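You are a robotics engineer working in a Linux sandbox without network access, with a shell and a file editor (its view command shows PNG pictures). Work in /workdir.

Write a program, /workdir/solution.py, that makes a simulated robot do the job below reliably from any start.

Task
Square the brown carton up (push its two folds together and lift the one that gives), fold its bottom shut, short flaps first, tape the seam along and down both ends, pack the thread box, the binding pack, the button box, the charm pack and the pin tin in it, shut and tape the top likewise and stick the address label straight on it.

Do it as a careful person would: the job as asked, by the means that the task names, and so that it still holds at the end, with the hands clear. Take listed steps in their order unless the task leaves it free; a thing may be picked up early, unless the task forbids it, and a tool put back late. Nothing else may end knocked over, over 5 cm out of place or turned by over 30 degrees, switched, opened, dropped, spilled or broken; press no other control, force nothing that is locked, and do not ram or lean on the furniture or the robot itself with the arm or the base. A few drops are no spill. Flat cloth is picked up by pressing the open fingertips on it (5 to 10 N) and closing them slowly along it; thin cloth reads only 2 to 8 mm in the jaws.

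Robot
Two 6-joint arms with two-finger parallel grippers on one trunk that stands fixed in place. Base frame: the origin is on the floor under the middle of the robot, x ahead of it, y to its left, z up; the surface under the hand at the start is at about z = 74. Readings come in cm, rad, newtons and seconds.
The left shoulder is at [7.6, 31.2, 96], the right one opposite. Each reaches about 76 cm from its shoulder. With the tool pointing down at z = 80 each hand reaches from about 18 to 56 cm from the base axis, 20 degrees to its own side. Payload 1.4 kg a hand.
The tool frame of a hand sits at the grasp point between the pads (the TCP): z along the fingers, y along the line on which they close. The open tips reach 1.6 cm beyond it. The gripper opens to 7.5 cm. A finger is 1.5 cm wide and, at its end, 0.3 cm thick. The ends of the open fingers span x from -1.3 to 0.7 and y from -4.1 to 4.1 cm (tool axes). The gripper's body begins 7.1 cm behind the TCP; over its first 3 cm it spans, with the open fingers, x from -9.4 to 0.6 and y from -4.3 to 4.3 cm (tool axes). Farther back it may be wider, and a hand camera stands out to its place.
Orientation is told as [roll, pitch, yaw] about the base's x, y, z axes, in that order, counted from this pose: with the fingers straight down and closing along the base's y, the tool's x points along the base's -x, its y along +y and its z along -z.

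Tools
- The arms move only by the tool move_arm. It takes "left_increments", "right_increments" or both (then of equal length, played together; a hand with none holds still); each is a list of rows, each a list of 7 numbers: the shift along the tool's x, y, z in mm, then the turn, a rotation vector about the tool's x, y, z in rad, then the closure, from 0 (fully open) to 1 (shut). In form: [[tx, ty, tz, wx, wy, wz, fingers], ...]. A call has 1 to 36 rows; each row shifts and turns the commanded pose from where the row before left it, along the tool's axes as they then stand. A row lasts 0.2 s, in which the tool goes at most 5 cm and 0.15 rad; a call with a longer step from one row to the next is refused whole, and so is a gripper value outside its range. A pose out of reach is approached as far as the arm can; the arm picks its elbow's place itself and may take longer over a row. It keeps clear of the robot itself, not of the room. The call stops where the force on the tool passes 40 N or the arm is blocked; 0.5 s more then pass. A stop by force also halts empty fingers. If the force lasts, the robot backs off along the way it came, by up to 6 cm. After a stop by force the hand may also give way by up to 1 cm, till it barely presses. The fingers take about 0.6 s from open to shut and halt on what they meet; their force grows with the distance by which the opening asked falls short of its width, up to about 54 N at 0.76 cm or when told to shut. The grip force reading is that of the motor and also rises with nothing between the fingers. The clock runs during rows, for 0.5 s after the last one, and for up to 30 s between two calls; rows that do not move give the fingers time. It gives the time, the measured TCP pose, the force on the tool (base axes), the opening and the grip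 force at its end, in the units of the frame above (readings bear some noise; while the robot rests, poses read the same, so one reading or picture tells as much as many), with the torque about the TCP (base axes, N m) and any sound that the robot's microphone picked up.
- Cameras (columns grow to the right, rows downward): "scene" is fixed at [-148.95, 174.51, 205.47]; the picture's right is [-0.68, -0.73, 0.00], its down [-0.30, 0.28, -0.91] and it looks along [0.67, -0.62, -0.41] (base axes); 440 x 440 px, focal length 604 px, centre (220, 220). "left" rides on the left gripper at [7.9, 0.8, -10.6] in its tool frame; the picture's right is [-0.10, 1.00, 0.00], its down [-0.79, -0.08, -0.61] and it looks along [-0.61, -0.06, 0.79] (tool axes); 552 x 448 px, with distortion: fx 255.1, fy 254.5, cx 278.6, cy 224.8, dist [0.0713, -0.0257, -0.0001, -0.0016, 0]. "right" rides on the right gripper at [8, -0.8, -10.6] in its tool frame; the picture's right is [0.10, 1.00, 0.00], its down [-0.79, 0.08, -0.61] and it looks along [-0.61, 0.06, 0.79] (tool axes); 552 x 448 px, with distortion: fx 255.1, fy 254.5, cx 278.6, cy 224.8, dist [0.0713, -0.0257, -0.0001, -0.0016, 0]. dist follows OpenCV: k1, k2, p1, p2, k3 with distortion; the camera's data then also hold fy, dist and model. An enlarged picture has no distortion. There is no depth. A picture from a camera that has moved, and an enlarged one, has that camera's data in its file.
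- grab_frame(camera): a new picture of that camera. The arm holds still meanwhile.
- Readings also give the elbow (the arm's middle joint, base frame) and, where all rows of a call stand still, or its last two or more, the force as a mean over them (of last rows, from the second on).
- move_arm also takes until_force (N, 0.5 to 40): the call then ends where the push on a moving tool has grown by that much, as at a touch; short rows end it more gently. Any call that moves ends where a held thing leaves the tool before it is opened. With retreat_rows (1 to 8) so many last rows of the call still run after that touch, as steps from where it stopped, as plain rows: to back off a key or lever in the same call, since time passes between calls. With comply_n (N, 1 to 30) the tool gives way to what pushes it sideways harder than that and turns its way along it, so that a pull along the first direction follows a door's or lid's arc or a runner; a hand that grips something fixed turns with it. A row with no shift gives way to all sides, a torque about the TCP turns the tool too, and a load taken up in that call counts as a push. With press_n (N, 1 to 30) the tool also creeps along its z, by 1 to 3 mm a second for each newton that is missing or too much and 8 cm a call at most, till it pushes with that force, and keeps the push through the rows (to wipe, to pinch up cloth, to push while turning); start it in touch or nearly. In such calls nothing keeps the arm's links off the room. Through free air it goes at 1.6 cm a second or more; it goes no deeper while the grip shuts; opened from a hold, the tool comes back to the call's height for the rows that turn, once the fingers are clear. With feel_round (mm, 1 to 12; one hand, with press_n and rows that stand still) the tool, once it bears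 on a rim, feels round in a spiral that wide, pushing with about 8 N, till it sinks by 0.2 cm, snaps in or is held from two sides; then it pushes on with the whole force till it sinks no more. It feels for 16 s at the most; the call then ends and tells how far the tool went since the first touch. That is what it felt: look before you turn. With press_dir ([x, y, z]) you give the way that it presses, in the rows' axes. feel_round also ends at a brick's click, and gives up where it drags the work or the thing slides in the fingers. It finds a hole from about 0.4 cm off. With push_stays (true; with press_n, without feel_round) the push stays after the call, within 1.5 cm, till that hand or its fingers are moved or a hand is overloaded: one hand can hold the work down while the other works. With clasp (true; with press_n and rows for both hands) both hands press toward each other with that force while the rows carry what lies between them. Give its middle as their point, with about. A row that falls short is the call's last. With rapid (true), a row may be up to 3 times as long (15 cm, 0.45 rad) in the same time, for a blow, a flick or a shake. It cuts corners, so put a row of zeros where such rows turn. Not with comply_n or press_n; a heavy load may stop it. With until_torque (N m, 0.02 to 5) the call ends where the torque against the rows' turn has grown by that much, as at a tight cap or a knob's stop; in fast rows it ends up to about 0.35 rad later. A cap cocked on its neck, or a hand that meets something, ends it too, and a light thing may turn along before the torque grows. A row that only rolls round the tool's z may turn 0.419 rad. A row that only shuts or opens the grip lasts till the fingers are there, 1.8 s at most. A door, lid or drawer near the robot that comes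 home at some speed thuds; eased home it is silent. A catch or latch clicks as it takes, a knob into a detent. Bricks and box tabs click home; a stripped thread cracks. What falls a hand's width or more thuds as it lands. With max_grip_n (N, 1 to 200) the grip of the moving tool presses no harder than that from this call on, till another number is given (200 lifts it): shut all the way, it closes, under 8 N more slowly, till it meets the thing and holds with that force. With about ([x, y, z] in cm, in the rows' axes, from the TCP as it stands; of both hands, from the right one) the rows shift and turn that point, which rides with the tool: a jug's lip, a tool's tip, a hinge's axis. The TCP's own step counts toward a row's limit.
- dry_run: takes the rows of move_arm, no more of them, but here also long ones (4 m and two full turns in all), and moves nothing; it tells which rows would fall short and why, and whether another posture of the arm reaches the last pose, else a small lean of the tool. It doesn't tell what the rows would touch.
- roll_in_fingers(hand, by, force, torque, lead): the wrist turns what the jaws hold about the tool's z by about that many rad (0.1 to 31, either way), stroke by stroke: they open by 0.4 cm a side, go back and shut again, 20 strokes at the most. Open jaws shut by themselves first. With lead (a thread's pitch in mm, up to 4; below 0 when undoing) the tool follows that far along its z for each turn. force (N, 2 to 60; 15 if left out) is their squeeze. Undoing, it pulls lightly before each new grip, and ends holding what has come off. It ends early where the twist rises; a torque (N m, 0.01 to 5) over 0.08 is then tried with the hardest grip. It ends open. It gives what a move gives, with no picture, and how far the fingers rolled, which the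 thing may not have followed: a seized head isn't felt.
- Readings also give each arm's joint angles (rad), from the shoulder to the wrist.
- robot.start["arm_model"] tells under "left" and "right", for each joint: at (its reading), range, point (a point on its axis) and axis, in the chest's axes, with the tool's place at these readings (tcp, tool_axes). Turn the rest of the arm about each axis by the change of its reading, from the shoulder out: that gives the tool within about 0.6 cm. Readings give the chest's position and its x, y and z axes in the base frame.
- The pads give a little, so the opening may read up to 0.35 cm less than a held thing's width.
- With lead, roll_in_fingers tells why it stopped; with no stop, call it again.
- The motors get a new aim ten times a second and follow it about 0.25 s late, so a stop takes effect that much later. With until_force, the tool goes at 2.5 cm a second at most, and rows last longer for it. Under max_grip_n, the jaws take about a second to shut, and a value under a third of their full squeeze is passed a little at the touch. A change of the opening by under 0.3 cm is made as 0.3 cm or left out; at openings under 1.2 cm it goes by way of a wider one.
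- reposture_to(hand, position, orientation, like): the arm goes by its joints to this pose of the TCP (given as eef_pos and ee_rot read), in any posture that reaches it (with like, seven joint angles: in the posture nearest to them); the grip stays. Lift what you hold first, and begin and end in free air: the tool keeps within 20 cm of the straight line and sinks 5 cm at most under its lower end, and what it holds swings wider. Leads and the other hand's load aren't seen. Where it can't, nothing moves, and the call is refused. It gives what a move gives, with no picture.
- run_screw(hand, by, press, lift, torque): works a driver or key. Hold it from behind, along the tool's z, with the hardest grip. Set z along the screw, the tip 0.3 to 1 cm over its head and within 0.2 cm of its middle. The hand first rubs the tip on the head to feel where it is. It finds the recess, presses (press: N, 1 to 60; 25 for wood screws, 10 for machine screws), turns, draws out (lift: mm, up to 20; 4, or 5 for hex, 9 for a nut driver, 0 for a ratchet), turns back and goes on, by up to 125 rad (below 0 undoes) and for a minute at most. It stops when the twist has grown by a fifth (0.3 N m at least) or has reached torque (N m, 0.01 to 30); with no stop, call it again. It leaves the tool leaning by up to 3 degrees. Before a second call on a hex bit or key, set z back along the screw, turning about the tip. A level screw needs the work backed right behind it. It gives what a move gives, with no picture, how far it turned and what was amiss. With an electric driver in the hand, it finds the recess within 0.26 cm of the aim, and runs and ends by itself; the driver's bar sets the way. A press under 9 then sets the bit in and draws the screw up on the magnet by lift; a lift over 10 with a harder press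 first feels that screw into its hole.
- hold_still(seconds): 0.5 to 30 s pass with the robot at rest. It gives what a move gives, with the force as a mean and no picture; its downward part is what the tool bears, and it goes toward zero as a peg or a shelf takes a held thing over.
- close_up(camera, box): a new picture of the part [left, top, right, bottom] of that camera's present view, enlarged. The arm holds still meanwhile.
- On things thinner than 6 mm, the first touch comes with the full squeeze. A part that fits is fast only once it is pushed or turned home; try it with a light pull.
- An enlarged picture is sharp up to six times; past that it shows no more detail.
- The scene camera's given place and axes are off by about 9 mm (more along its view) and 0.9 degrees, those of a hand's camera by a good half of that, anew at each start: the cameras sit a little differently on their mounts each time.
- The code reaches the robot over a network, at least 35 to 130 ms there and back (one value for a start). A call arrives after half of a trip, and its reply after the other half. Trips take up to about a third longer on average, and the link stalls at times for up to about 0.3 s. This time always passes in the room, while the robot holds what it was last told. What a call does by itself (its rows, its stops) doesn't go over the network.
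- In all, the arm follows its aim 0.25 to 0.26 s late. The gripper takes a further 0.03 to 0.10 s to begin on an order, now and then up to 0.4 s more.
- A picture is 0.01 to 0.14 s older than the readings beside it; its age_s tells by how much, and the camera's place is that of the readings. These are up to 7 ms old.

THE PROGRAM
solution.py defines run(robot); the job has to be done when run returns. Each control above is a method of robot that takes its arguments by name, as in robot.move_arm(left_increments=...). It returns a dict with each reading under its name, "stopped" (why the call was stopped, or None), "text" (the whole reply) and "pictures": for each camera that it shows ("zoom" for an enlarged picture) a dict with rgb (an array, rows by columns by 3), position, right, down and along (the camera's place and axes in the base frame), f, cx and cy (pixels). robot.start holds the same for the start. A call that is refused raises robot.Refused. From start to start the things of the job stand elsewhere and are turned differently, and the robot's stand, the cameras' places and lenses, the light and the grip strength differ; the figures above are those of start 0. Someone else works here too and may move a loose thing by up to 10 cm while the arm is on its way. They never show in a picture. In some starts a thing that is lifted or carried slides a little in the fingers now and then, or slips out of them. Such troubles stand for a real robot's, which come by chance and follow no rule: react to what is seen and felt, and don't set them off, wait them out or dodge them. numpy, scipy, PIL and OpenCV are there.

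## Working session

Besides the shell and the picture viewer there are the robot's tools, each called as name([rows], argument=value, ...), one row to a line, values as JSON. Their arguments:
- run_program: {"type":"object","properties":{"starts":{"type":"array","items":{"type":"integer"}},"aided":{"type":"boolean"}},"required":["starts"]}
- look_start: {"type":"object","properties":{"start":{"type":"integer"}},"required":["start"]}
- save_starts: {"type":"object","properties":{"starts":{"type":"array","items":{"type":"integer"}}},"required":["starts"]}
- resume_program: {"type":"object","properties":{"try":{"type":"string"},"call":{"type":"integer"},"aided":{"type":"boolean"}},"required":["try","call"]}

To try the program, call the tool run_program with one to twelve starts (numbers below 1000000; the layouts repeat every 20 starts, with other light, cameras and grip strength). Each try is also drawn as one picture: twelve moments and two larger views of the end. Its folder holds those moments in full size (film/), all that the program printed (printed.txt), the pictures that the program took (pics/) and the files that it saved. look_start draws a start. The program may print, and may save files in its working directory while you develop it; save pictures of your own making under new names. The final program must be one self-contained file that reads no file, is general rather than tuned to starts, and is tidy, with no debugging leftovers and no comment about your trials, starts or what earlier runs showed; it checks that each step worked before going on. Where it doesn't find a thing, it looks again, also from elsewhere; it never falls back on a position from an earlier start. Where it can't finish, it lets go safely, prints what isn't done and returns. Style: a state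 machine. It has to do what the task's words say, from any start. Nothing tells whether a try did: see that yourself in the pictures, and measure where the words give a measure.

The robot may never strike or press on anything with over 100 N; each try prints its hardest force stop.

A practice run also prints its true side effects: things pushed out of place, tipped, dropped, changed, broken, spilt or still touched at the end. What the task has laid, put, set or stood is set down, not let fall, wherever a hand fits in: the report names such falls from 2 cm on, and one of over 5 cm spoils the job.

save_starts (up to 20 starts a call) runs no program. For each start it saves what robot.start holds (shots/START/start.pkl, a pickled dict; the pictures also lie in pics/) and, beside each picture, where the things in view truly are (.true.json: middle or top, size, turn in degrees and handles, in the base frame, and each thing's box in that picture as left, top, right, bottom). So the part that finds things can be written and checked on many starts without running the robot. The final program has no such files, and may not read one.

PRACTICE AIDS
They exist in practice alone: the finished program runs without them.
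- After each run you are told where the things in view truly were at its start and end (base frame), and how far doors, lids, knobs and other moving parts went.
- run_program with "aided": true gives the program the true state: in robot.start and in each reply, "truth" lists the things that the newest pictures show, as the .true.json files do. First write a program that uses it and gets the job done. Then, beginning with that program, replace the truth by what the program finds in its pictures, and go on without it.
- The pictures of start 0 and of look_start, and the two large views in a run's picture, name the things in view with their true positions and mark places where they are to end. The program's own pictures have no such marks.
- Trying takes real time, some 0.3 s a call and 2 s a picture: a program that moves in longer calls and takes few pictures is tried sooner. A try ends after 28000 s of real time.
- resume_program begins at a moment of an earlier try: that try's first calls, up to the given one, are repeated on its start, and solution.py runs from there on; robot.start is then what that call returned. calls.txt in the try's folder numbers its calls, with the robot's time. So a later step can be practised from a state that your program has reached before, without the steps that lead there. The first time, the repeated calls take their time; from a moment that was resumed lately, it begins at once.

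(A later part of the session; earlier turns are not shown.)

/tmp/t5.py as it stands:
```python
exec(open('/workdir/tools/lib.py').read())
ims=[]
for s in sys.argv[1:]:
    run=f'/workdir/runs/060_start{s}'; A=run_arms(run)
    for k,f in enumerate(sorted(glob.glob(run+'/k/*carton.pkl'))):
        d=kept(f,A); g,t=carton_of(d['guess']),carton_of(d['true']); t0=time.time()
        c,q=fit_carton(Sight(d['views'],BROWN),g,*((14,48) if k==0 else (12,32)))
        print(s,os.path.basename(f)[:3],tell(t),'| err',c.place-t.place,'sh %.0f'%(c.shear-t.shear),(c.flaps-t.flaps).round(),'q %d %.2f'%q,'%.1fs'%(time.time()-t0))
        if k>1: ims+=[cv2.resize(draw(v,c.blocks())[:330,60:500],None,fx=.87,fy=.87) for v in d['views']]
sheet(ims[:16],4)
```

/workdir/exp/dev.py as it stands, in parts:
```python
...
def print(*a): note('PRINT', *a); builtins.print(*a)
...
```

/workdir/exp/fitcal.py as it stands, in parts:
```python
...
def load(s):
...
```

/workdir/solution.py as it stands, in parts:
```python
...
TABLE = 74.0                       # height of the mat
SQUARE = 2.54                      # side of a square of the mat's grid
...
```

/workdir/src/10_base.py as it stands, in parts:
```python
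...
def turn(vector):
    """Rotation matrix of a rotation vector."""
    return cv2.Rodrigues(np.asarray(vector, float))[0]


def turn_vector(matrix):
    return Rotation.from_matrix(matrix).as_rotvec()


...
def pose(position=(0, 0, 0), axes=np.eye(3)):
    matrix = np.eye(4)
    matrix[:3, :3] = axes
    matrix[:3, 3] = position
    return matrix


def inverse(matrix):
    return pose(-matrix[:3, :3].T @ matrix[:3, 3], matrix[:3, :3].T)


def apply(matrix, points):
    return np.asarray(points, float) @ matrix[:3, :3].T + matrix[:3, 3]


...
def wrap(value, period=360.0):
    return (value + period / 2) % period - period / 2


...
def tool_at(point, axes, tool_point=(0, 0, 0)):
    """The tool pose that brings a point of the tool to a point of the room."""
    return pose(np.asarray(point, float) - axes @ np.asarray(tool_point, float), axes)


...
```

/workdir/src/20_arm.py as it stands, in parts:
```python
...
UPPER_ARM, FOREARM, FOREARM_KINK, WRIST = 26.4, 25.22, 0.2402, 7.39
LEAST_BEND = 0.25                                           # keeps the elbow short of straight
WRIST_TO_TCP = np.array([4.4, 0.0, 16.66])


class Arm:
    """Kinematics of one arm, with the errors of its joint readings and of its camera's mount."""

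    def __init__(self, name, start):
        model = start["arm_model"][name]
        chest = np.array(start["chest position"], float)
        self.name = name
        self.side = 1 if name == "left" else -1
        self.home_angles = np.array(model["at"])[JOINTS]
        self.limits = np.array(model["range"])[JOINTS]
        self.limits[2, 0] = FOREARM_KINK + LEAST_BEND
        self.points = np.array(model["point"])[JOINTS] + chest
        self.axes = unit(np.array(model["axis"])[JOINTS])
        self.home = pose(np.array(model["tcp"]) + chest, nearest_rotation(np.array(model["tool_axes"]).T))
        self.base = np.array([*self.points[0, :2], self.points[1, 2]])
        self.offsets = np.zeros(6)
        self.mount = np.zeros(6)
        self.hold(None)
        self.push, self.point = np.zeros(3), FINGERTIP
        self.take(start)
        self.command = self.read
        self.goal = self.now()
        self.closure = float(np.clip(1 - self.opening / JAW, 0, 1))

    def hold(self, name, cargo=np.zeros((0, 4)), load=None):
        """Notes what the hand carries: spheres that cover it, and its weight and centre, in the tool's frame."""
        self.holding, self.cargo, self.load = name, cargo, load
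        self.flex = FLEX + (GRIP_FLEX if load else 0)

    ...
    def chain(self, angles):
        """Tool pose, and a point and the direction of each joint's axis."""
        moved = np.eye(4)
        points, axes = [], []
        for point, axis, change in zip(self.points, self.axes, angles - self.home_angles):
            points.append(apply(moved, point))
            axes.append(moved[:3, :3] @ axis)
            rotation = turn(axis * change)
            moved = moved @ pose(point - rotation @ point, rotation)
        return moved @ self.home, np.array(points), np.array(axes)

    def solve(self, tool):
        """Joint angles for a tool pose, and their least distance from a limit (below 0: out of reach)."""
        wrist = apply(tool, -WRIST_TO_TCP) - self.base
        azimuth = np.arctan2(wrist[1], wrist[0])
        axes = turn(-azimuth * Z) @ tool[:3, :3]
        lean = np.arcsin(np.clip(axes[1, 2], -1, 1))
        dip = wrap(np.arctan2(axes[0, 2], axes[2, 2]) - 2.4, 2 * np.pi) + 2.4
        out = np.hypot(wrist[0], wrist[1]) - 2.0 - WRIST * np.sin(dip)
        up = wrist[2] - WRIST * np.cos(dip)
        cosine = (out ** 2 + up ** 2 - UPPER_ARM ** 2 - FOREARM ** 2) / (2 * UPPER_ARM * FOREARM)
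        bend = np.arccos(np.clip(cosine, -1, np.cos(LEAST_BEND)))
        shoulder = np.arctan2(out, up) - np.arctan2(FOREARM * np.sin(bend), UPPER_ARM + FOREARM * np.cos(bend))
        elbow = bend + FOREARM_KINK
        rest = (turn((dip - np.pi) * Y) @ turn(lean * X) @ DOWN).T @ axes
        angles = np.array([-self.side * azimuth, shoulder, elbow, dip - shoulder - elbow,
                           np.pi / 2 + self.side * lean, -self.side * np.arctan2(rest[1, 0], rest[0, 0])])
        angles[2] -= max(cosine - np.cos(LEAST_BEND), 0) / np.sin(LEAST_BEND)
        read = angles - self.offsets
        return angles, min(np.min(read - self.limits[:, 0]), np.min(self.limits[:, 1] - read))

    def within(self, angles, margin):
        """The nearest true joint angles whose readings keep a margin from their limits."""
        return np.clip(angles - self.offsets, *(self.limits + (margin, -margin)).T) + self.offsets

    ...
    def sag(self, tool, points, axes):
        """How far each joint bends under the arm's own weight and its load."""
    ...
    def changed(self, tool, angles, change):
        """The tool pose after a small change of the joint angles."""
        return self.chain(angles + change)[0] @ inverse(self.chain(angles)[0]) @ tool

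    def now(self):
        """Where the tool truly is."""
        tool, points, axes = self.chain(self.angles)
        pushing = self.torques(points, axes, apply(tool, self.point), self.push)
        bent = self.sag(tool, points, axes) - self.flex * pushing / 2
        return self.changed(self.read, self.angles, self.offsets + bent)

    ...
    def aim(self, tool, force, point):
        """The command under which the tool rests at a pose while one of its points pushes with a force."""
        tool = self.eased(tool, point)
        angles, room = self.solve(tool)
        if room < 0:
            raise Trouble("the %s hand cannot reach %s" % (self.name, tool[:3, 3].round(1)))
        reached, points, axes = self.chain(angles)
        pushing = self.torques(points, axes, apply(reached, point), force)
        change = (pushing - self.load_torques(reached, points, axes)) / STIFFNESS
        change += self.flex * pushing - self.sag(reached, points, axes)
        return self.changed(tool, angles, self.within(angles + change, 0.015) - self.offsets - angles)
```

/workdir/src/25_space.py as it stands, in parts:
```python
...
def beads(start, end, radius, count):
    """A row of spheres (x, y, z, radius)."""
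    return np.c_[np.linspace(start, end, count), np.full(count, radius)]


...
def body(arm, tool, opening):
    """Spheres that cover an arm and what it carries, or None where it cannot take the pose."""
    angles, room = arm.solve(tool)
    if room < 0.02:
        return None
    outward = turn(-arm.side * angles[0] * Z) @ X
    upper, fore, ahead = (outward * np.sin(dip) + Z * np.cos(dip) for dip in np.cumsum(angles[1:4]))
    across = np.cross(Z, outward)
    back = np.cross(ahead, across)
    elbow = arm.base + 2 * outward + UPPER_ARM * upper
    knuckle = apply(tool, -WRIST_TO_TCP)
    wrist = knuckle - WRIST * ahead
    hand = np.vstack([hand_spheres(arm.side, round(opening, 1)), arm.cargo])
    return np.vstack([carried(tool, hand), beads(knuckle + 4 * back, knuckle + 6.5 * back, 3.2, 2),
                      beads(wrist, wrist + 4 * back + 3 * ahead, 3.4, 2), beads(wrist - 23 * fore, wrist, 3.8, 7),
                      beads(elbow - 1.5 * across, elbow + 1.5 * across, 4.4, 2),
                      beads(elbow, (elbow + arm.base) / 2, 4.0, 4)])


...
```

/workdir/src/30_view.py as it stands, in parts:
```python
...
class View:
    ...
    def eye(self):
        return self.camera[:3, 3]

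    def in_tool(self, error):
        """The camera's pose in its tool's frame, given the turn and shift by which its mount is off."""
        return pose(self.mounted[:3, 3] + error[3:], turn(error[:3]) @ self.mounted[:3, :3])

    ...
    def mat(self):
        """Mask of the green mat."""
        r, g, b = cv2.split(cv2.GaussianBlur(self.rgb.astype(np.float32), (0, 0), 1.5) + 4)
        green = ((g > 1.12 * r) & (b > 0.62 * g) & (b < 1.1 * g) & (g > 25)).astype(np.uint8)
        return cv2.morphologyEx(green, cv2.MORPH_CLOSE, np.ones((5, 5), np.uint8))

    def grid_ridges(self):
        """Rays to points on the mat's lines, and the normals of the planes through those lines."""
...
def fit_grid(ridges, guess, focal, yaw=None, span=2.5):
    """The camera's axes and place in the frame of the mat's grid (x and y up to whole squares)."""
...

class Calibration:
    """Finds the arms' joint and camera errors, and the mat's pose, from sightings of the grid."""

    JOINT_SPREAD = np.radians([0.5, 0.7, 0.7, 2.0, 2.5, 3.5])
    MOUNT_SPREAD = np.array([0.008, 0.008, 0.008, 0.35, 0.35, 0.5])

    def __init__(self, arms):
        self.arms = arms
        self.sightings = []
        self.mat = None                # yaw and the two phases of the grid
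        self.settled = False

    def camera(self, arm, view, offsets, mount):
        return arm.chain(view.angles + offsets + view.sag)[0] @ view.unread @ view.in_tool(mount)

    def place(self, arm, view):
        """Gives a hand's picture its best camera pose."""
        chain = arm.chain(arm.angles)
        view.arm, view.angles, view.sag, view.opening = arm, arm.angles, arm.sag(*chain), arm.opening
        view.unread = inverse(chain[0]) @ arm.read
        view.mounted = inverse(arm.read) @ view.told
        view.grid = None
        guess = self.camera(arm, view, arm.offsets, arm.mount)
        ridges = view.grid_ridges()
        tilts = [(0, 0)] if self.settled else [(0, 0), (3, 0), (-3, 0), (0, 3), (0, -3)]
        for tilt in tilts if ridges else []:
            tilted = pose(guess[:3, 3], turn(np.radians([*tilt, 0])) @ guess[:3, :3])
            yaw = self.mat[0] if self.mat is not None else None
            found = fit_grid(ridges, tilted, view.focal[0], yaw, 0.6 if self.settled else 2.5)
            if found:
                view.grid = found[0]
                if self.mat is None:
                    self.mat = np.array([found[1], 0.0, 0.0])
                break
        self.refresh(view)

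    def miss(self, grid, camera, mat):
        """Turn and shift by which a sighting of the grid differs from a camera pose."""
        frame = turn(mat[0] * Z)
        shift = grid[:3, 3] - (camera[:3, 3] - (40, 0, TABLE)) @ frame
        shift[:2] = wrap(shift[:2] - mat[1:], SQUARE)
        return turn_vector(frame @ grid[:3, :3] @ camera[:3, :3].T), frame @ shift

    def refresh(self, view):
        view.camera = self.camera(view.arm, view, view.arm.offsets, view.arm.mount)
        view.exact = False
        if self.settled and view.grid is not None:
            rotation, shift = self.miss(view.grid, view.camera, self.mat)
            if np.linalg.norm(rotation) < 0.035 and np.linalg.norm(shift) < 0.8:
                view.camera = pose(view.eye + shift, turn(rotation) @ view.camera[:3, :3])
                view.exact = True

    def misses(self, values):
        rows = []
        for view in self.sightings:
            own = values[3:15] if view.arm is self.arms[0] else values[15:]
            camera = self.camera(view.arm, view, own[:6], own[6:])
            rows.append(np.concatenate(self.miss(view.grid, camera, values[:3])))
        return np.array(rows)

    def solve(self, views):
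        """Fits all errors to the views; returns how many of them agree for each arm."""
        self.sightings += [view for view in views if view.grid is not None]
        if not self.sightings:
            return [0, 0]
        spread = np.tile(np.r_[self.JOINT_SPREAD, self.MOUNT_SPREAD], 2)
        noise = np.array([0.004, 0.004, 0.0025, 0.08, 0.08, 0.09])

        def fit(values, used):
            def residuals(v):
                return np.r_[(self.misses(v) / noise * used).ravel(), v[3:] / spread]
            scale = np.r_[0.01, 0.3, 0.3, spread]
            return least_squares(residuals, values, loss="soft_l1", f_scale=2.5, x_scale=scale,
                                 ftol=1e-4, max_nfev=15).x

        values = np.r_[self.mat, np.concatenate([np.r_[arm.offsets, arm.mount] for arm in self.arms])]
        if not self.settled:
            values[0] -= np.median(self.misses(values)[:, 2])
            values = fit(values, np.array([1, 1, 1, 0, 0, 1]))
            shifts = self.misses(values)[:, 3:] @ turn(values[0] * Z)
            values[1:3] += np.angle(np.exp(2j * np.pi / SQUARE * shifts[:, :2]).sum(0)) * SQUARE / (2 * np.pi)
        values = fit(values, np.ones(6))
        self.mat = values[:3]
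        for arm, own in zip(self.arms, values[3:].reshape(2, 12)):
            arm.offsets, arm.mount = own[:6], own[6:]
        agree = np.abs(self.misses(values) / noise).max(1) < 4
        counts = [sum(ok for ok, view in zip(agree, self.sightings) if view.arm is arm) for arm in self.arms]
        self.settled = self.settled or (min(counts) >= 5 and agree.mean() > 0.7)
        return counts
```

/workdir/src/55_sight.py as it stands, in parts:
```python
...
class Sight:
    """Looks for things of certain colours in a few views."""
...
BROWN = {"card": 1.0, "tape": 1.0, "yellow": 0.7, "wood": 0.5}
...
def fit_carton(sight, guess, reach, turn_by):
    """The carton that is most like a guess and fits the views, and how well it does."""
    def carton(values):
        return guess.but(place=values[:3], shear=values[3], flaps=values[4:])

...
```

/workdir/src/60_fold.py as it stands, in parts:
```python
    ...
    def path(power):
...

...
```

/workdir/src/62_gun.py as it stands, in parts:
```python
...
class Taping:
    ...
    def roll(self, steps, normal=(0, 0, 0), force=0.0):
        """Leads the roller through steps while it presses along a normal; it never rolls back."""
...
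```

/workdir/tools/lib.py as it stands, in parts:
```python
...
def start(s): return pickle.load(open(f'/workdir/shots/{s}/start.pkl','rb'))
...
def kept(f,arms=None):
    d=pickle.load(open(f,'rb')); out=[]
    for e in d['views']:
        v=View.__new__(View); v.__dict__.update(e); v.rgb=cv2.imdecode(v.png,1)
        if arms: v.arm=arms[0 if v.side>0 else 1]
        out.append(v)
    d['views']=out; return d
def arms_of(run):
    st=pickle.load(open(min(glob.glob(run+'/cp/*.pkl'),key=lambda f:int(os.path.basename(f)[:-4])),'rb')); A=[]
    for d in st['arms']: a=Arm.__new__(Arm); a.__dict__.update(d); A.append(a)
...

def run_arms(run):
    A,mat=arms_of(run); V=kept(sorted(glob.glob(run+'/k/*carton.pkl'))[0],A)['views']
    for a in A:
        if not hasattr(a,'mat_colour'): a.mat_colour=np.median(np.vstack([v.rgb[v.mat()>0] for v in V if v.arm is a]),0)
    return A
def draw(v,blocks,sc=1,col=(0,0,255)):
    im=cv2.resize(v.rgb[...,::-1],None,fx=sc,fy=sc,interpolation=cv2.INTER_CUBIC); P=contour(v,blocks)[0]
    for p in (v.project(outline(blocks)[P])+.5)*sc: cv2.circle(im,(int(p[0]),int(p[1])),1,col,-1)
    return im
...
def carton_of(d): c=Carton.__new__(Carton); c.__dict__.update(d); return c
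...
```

```bash
cd /workdir && cat > /tmp/t7.py <<'E'
exec(open('/workdir/tools/lib.py').read())
noise=np.array([0.004,0.004,0.0025,0.08,0.08,0.09])
for s in (16,5,9,2):
    run=f'/workdir/runs/060_start{s}'; A=run_arms(run); cal=Calibration(A); V=[v for f in sorted(glob.glob(run+'/k/*.pkl')) for v in kept(f,A)['views'] if v.exact]; sp=np.r_[cal.JOINT_SPREAD,cal.MOUNT_SPREAD,3,3,3,.03,.03]
    for a in A:
        S=[v for v in V if v.arm is a]; mat=np.array([0,1.33,.65])
        def M(x): return np.array([np.concatenate(cal.miss(v.grid,pose(x[12:15]+a.base,turn([x[15],x[16],0]))@pose(-a.base)@cal.camera(a,v,x[:6],x[6:12]),mat)) for v in S])
        x0=np.r_[a.offsets,a.mount,{(9,1):1.3,(2,-1):-1.3}.get((s,a.side),0),0,0,0,0]; x0[0]+=arms_of(run)[1][0]*a.side
        o=least_squares(lambda x:np.r_[(M(x)/noise).ravel(),x/sp],x0,x_scale=sp,loss='soft_l1'); sd=np.sqrt(np.diag(np.linalg.inv(o.jac.T@o.jac)))
        print(s,a.name,len(S),'cost %.1f'%(2*o.cost),np.degrees(o.x[:6]),'mount',o.x[9:12],'base',o.x[12:15],'+-',sd[12:15],'tilt',np.degrees(o.x[15:]),'res',np.abs(M(o.x)[:,3:]).mean(0))
for s in range(20):
    st=start(s); m=st['arm_model']; print(s,m['left']['point'][:2],m['right']['point'][:2],st['chest position'],st['left_eef_pos'],m['left']['tcp']) if s in(2,9,16) else 0
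E
python3 /tmp/t7.py
```

```text
16 left 25 cost 33.6 [-0.28  0.35 -0.23 -1.7  -0.71 -4.6 ] mount [ 0.11 -0.25 -0.89] base [-0.51 -0.26 -0.06] +- [0.05 0.07 0.17] tilt [ 0.09 -1.23] res [0.02 0.05 0.03]
16 right 27 cost 54.5 [-0.73  0.6  -0.59 -0.99 -2.53 -0.06] mount [ 0.32 -0.12 -0.43] base [-0.32 -0.21 -0.16] +- [0.05 0.06 0.18] tilt [ 0.07 -1.19] res [0.03 0.05 0.03]
5 left 29 cost 40.8 [-0.08  0.17  0.13 -1.15  0.34 -3.02] mount [-0.14 -0.03  0.22] base [-0.12 -0.23 -0.01] +- [0.05 0.07 0.15] tilt [-0.03 -1.06] res [0.02 0.05 0.03]
5 right 30 cost 51.2 [-0.1   0.47 -0.64  0.54 -0.79 -3.06] mount [-0.16 -0.02 -0.15] base [ 0.24  0.08 -0.31] +- [0.05 0.06 0.15] tilt [-0.08 -1.1 ] res [0.02 0.05 0.02]
9 left 12 cost 20.2 [-0.11 -0.12  0.12  3.14  0.87  2.57] mount [ 0.7   0.1  -0.51] base [ 1.59 -0.06 -0.31] +- [0.07 0.08 0.23] tilt [ 0.11 -0.7 ] res [0.02 0.03 0.03]
9 right 14 cost 11.1 [ 0.17  0.22  0.   -0.01  0.43 -1.08] mount [-0.12 -0.04 -0.11] base [ 0.29  0.14 -0.23] +- [0.06 0.08 0.17] tilt [-0.08 -1.15] res [0.01 0.03 0.02]
2 left 7 cost 14.1 [-0.88  0.01  0.21 -0.37 -2.76  0.7 ] mount [-0.22 -0.04  0.49] base [0.21 0.29 0.06] +- [0.08 0.09 0.27] tilt [ 0.21 -0.86] res [0.01 0.03 0.02]
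2 right 16 cost 26.8 [-0.21 -0.14 -0.44 -3.46  0.07 -0.48] mount [-0.94 -0.04  0.74] base [-1.28  0.11  0.14] +- [0.06 0.08 0.16] tilt [ 0.04 -0.56] res [0.01 0.03 0.02]
2 [[6.0, 30.0, -4.09], [7.88, 29.33, 0.0]] [[6.0, -30.0, -4.09], [7.52, -28.71, 0.0]] [0.01, -0.0, 96.01] [35.1, 17.97, 95.63] [35.09, 17.98, -0.37]
9 [[6.0, 30.0, -4.09], [7.88, 29.33, 0.0]] [[6.0, -30.0, -4.09], [7.73, -31.01, 0.0]] [-0.02, 0.0, 95.99] [35.24, 17.89, 95.65] [35.23, 17.91, -0.35]
16 [[6.0, 30.0, -4.09], [7.88, 29.33, 0.0]] [[6.0, -30.0, -4.09], [7.72, -28.97, 0.0]] [0.01, -0.02, 96.0] [35.1, 18.08, 95.64] [35.08, 18.11, -0.36]
```

```bash
cd /workdir
python3 - <<'E'
s=open('src/20_arm.py').read()
s=s.replace('''WRIST_TO_TCP = np.array([4.4, 0.0, 16.66])
''','''WRIST_TO_TCP = np.array([4.4, 0.0, 16.66])
SEAT_LEAN = np.radians([0.0, -1.0, 0.0])                    # of an arm's seat on the stand
''')
s=s.replace('''"""Kinematics of one arm, with the errors of its joint readings and of its camera's mount."""''','''"""Kinematics of one arm, with the errors of its joint readings, its camera's mount and its seat.

    read and command are in the robot's own coordinates; all other poses are true ones.
    """''')
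s=s.replace('''        self.offsets = np.zeros(6)
        self.mount = np.zeros(6)
''','''        self.adjust(np.zeros(18))
        self.mat_colour = None
''')
s=s.replace('''    def hold(self, name''','''    def adjust(self, errors):
        self.errors, self.offsets, self.mount = errors, errors[:6], errors[6:12]
        self.seat = tool_at(self.base + errors[15:], turn(SEAT_LEAN + errors[12:15]), self.base)

    def hold(self, name''')
s=s.replace("        moved = np.eye(4)\n","        moved = self.seat\n")
s=s.replace('''        wrist = apply(tool, -WRIST_TO_TCP) - self.base
        azimuth''','''        tool = inverse(self.seat) @ tool
        wrist = apply(tool, -WRIST_TO_TCP) - self.base
        azimuth''')
s=s.replace("return self.changed(self.read, self.angles, self.offsets + bent)","return self.changed(self.seat @ self.read, self.angles, self.offsets + bent)")
s=s.replace("        return self.changed(tool, angles, self.within(angles + change, 0.015) - self.offsets - angles)","        change = self.within(angles + change, 0.015) - self.offsets - angles\n        return inverse(self.seat) @ self.changed(tool, angles, change)")
open('src/20_arm.py','w').write(s)
s=open('src/25_space.py').read()
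s=s.replace('''    outward = turn(-arm.side * angles[0] * Z) @ X
    upper, fore, ahead = (outward * np.sin(dip) + Z * np.cos(dip) for dip in np.cumsum(angles[1:4]))
    across = np.cross(Z, outward)
    back = np.cross(ahead, across)
    elbow = arm.base + 2 * outward + UPPER_ARM * upper
''','''    outward, across, up = (arm.seat[:3, :3] @ turn(-arm.side * angles[0] * Z)).T
    upper, fore, ahead = (outward * np.sin(dip) + up * np.cos(dip) for dip in np.cumsum(angles[1:4]))
    back = np.cross(ahead, across)
    base = apply(arm.seat, arm.base)
    elbow = base + 2 * outward + UPPER_ARM * upper
''').replace("beads(elbow, (elbow + arm.base) / 2, 4.0, 4)","beads(elbow, (elbow + base) / 2, 4.0, 4)")
open('src/25_space.py','w').write(s)
s=open('src/30_view.py').read()
a=s.index("class Calibration:")
s=s[:a]+'''class Calibration:
    """Finds the arms' errors, and the mat's pose, from sightings of its grid."""

    SPREAD = np.r_[np.radians([0.4, 0.4, 0.5, 2.0, 2.5, 3.5]),          # joints
                   np.radians([0.45, 0.45, 0.45]), 0.45, 0.3, 0.5,      # camera mount
                   np.radians([0.15, 0.3, 0.01]), 1.0, 0.25, 0.25]      # seat
    NOISE = np.array([0.004, 0.004, 0.0025, 0.07, 0.07, 0.07])

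    def __init__(self, arms):
        self.arms = arms
        self.sightings = []
        self.mat = None                # yaw and the two phases of the grid
        self.settled = False

    @staticmethod
    def camera(view):
        arm = view.arm
        return arm.chain(view.angles + arm.offsets + view.sag)[0] @ view.unread @ view.in_tool(arm.mount)

    def place(self, arm, view):
        """Gives a hand's picture its best camera pose."""
        chain = arm.chain(arm.angles)
        view.arm, view.angles, view.sag, view.opening = arm, arm.angles, arm.sag(*chain), arm.opening
        view.unread = inverse(chain[0]) @ arm.seat @ arm.read
        view.mounted = inverse(arm.read) @ view.told
        view.grid = None
        guess = self.camera(view)
        ridges = view.grid_ridges()
        tilts = [(0, 0)] if self.settled else [(0, 0), (3, 0), (-3, 0), (0, 3), (0, -3)]
        for tilt in tilts if ridges else []:
            tilted = pose(guess[:3, 3], turn(np.radians([*tilt, 0])) @ guess[:3, :3])
            yaw = self.mat[0] if self.mat is not None else None
            found = fit_grid(ridges, tilted, view.focal[0], yaw, 0.6 if self.settled else 2.5)
            if found:
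                view.grid = found[0]
                if self.mat is None:
                    self.mat = np.array([found[1], 0.0, 0.0])
                break
        self.refresh(view)

    def miss(self, view):
        """Turn and shift by which a sighting of the grid differs from the camera's reckoned pose."""
        frame, camera = turn(self.mat[0] * Z), self.camera(view)
        shift = view.grid[:3, 3] - (camera[:3, 3] - (40, 0, TABLE)) @ frame
        shift[:2] = wrap(shift[:2] - self.mat[1:], SQUARE)
        return np.r_[turn_vector(frame @ view.grid[:3, :3] @ camera[:3, :3].T), frame @ shift]

    def refresh(self, view):
        view.camera = self.camera(view)
        if self.settled and view.grid is not None:
            miss = self.miss(view)
            if np.abs(miss / self.NOISE).max() < 8:
                view.camera = pose(view.eye + miss[3:], turn(miss[:3]) @ view.camera[:3, :3])

    def fit(self, used=np.ones(6)):
        """Fits the errors to the sightings; returns which of these agree with the result."""
        spread = np.tile(self.SPREAD, 2)

        def residuals(values):
            self.mat = values[:3].copy()
            for arm, errors in zip(self.arms, values[3:].reshape(2, -1)):
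                arm.adjust(errors.copy())
            return np.r_[values[3:] / spread, np.ravel([self.miss(view) / self.NOISE * used for view in self.sightings])]

        best = least_squares(residuals, np.r_[self.mat, self.arms[0].errors, self.arms[1].errors], loss="soft_l1",
                             f_scale=2.5, x_scale=np.r_[0.01, 0.3, 0.3, spread], ftol=1e-3, max_nfev=12).x
        return np.abs(residuals(best)[len(spread):]).reshape(-1, 6).max(1) < 4

    def reseat(self, arm, shift):
        arm.adjust(arm.errors + np.r_[np.zeros(15), shift, 0])

    def lock_on(self, arm):
        """Shifts an arm's camera mount and seat so that all its sightings fall on the grid's squares."""
        views = [view for view in self.sightings if view.arm is arm]
        shifts = np.array([self.miss(view)[3:5] for view in views])
        tools = np.array([(self.camera(view) @ inverse(view.mounted))[:2, :2] for view in views])
        changes = np.array(list(product(np.arange(-1.2, 1.3, 0.2), repeat=2)))
        waves = np.exp(2j * np.pi / SQUARE * (shifts - np.einsum("vij,cj->cvi", tools, changes))).sum(1)
        best = (np.abs(waves).sum(1) - 0.3 * (changes ** 2).sum(1)).argmax()
        arm.adjust(arm.errors + np.r_[np.zeros(9), changes[best], np.zeros(7)])
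        self.reseat(arm, np.angle(waves[best]) * SQUARE / (2 * np.pi))

    def squares_apart(self, views):
        """By how many squares the left arm's map of the bare mat lies off the right arm's."""
        step, maps = SQUARE / 4, []
        points = np.stack(np.meshgrid(np.arange(18, 66, step), np.arange(-50, 30, step), TABLE + 0.5, indexing="ij"), -1)
        for arm in self.arms:
            votes = Sight([view for view in views if view.arm is arm], {"mat": 1.0}).votes(points[:, :, 0])
            maps.append(np.array(np.gradient(ndimage.gaussian_filter(votes.sum(0) / (np.abs(votes).sum(0) + 0.1), 1))))
        return np.array(max(product((0, -1, 1), repeat=2),
                            key=lambda apart: (maps[0] * np.roll(maps[1], 4 * np.array(apart), (1, 2))).sum()))

    def settle(self, views):
        """Works the errors out from scratch; tells whether enough sightings of each arm agree."""
        self.sightings = [view for view in views if view.grid is not None]
        if min(sum(view.arm is arm for view in self.sightings) for arm in self.arms) < 5:
            return False
        self.mat[0] -= np.median([self.miss(view)[2] for view in self.sightings])
        self.fit(np.array([1, 1, 1, 0, 0, 1]))
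        for arm in self.arms:
            arm.mat_colour = np.median(np.vstack([view.rgb[view.mat() > 0] for view in views if view.arm is arm]), 0)
            self.lock_on(arm)
        for view in views:
            self.refresh(view)
        self.reseat(self.arms[0], -SQUARE * self.squares_apart(views))
        common = (self.arms[0].errors[15:17] + self.arms[1].errors[15:17]) / 2
        self.mat[1:] += common
        for arm in self.arms:
            self.reseat(arm, -common)
        agreeing = [view.arm for view, agrees in zip(self.sightings, self.fit()) if agrees]
        self.settled = min(agreeing.count(arm) for arm in self.arms) >= 5 and len(agreeing) > 0.7 * len(self.sightings)
        for view in views:
            self.refresh(view)
        return self.settled
'''
open('src/30_view.py','w').write(s)
s=open('tools/lib.py').read()
a=s.index("def run_arms(run):"); b=s.index("def draw(")
s=s[:a]+'''def run_arms(run,fresh=False):
    """arms with a calibration made anew from the survey (cached)"""
    f=run+'/cal.pkl'; A,mat=arms_of(run); cal=Calibration(A)
    if os.path.exists(f) and not fresh:
        E,C,cal.mat=pickle.load(open(f,'rb')); cal.settled=True
        for a,e,c in zip(A,E,C): a.adjust(e); a.mat_colour=c
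    else:
        for a in A: a.adjust(np.zeros(18))
        cal.mat=np.array([mat[0],0,0]); V=kept(sorted(glob.glob(run+'/k/*carton.pkl'))[0],A)['views']; ok=cal.settle(V)
        if not ok: print('NOT SETTLED',run)
        pickle.dump(([a.errors for a in A],[a.mat_colour for a in A],cal.mat),open(f,'wb'))
    for a in A: a.cal=cal
    return A
'''+s[b:]
s=s.replace("        if arms: v.arm=arms[0 if v.side>0 else 1]\n","        if arms:\n            v.arm=arms[0 if v.side>0 else 1]\n            if hasattr(v.arm,'cal'): v.arm.cal.refresh(v)\n")
open('tools/lib.py','w').write(s)
E
cat > exp/p1.py <<'E'
exec(open('/workdir/tools/lib.py').read())
for run in sys.argv[1:]:
    t0=time.time(); A=run_arms(run,True); cal=A[0].cal; print(run,'yaw %.2f'%np.degrees(cal.mat[0]),cal.mat[1:]%SQUARE,'%.1fs'%(time.time()-t0))
    d=kept(sorted(glob.glob(run+'/k/*carton.pkl'))[0],A); g,t=carton_of(d['guess']),carton_of(d['true'])
    L=[v for f in sorted(glob.glob(run+'/k/*.pkl'))[1:] for v in kept(f,A)['views'] if v.grid is not None]
    for a in A:
        c,q=fit_carton(Sight([v for v in d['views'] if v.arm is a],BROWN),g,14,48); M=np.abs([cal.miss(v) for v in L if v.arm is a] or np.zeros((1,6)))
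        print('  ',a.name,'carton err',c.place-t.place,'q %.2f'%q[1],'joints',np.degrees(a.offsets).round(1),'mount',a.mount[3:],'seat',np.degrees(a.errors[12:14]),a.errors[15:],'later',np.median(M[:,3:],0),np.degrees(np.median(M[:,:3],0)))
E
python3 exp/p1.py runs/060_start{16,5,9,2}
```

```text
runs/060_start16 yaw 0.14 [0.98 0.28] 2.1s
   left carton err [0.46 0.3  0.18] q 0.93 joints [-0.3 -0.  -0.  -1.7 -0.6 -4.5] mount [ 0.09 -0.22 -0.89] seat [ 0.05 -0.05] [-0.18  0.07 -0.06] later [0.02 0.1  0.04] [0.06 0.09 0.08]
   right carton err [0.43 0.32 0.13] q 0.90 joints [-0.4  0.2 -0.3 -1.3 -2.8  0.1] mount [ 0.45 -0.2  -0.32] seat [0.08 0.16] [ 0.18 -0.07  0.01] later [0.07 0.12 0.09] [0.2  0.06 0.12]
runs/060_start5 yaw -0.02 [1.41 0.57] 2.0s
   left carton err [ 0.05  0.07 -0.03] q 0.91 joints [ 0.   0.   0.1 -1.   0.4 -3. ] mount [-0.17 -0.01  0.23] seat [-0.06  0.01] [-0.2  -0.08 -0.06] later [0.03 0.07 0.03] [0.03 0.06 0.09]
   right carton err [-0.05  0.1   0.26] q 0.88 joints [ 0.   0.2 -0.1  0.2 -0.8 -3. ] mount [-0.17 -0.03 -0.02] seat [-0.01  0.07] [ 0.2   0.08 -0.02] later [0.05 0.07 0.02] [0.11 0.08 0.14]
runs/060_start9 yaw -0.10 [2.27 0.72] 2.0s
   left carton err [-0.81 -0.07 -0.16] q 0.91 joints [-0.  -0.   0.4  2.9  1.   2.5] mount [ 0.7   0.09 -0.46] seat [0.   0.21] [ 0.72 -0.1  -0.14] later [0.06 0.04 0.07] [0.04 0.07 0.07]
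   right carton err [-0.9  -0.02 -0.04] q 0.91 joints [ 0.1  0.1  0.2 -0.3  0.4 -1.1] mount [-0.12 -0.02 -0.13] seat [-0.02 -0.01] [-0.72  0.1  -0.15] later [0.01 0.04 0.01] [0.02 0.12 0.04]
runs/060_start2 yaw -0.23 [0.81 0.98] 1.9s
   left carton err [ 0.54 -0.35 -0.15] q 0.90 joints [-0.6  0.   0.1 -0.2 -2.7  0.8] mount [-0.21 -0.04  0.45] seat [0.11 0.13] [ 0.87  0.12 -0.03] later [0.06 0.07 0.03] [0.1  0.05 0.08]
   right carton err [ 0.54 -0.34  0.13] q 0.90 joints [-0.4 -0.1 -0.5 -3.4  0.  -0.5] mount [-0.94 -0.05  0.72] seat [-0.02  0.34] [-0.87 -0.12  0.06] later [0.02 0.02 0.04] [0.06 0.05 0.09]
```

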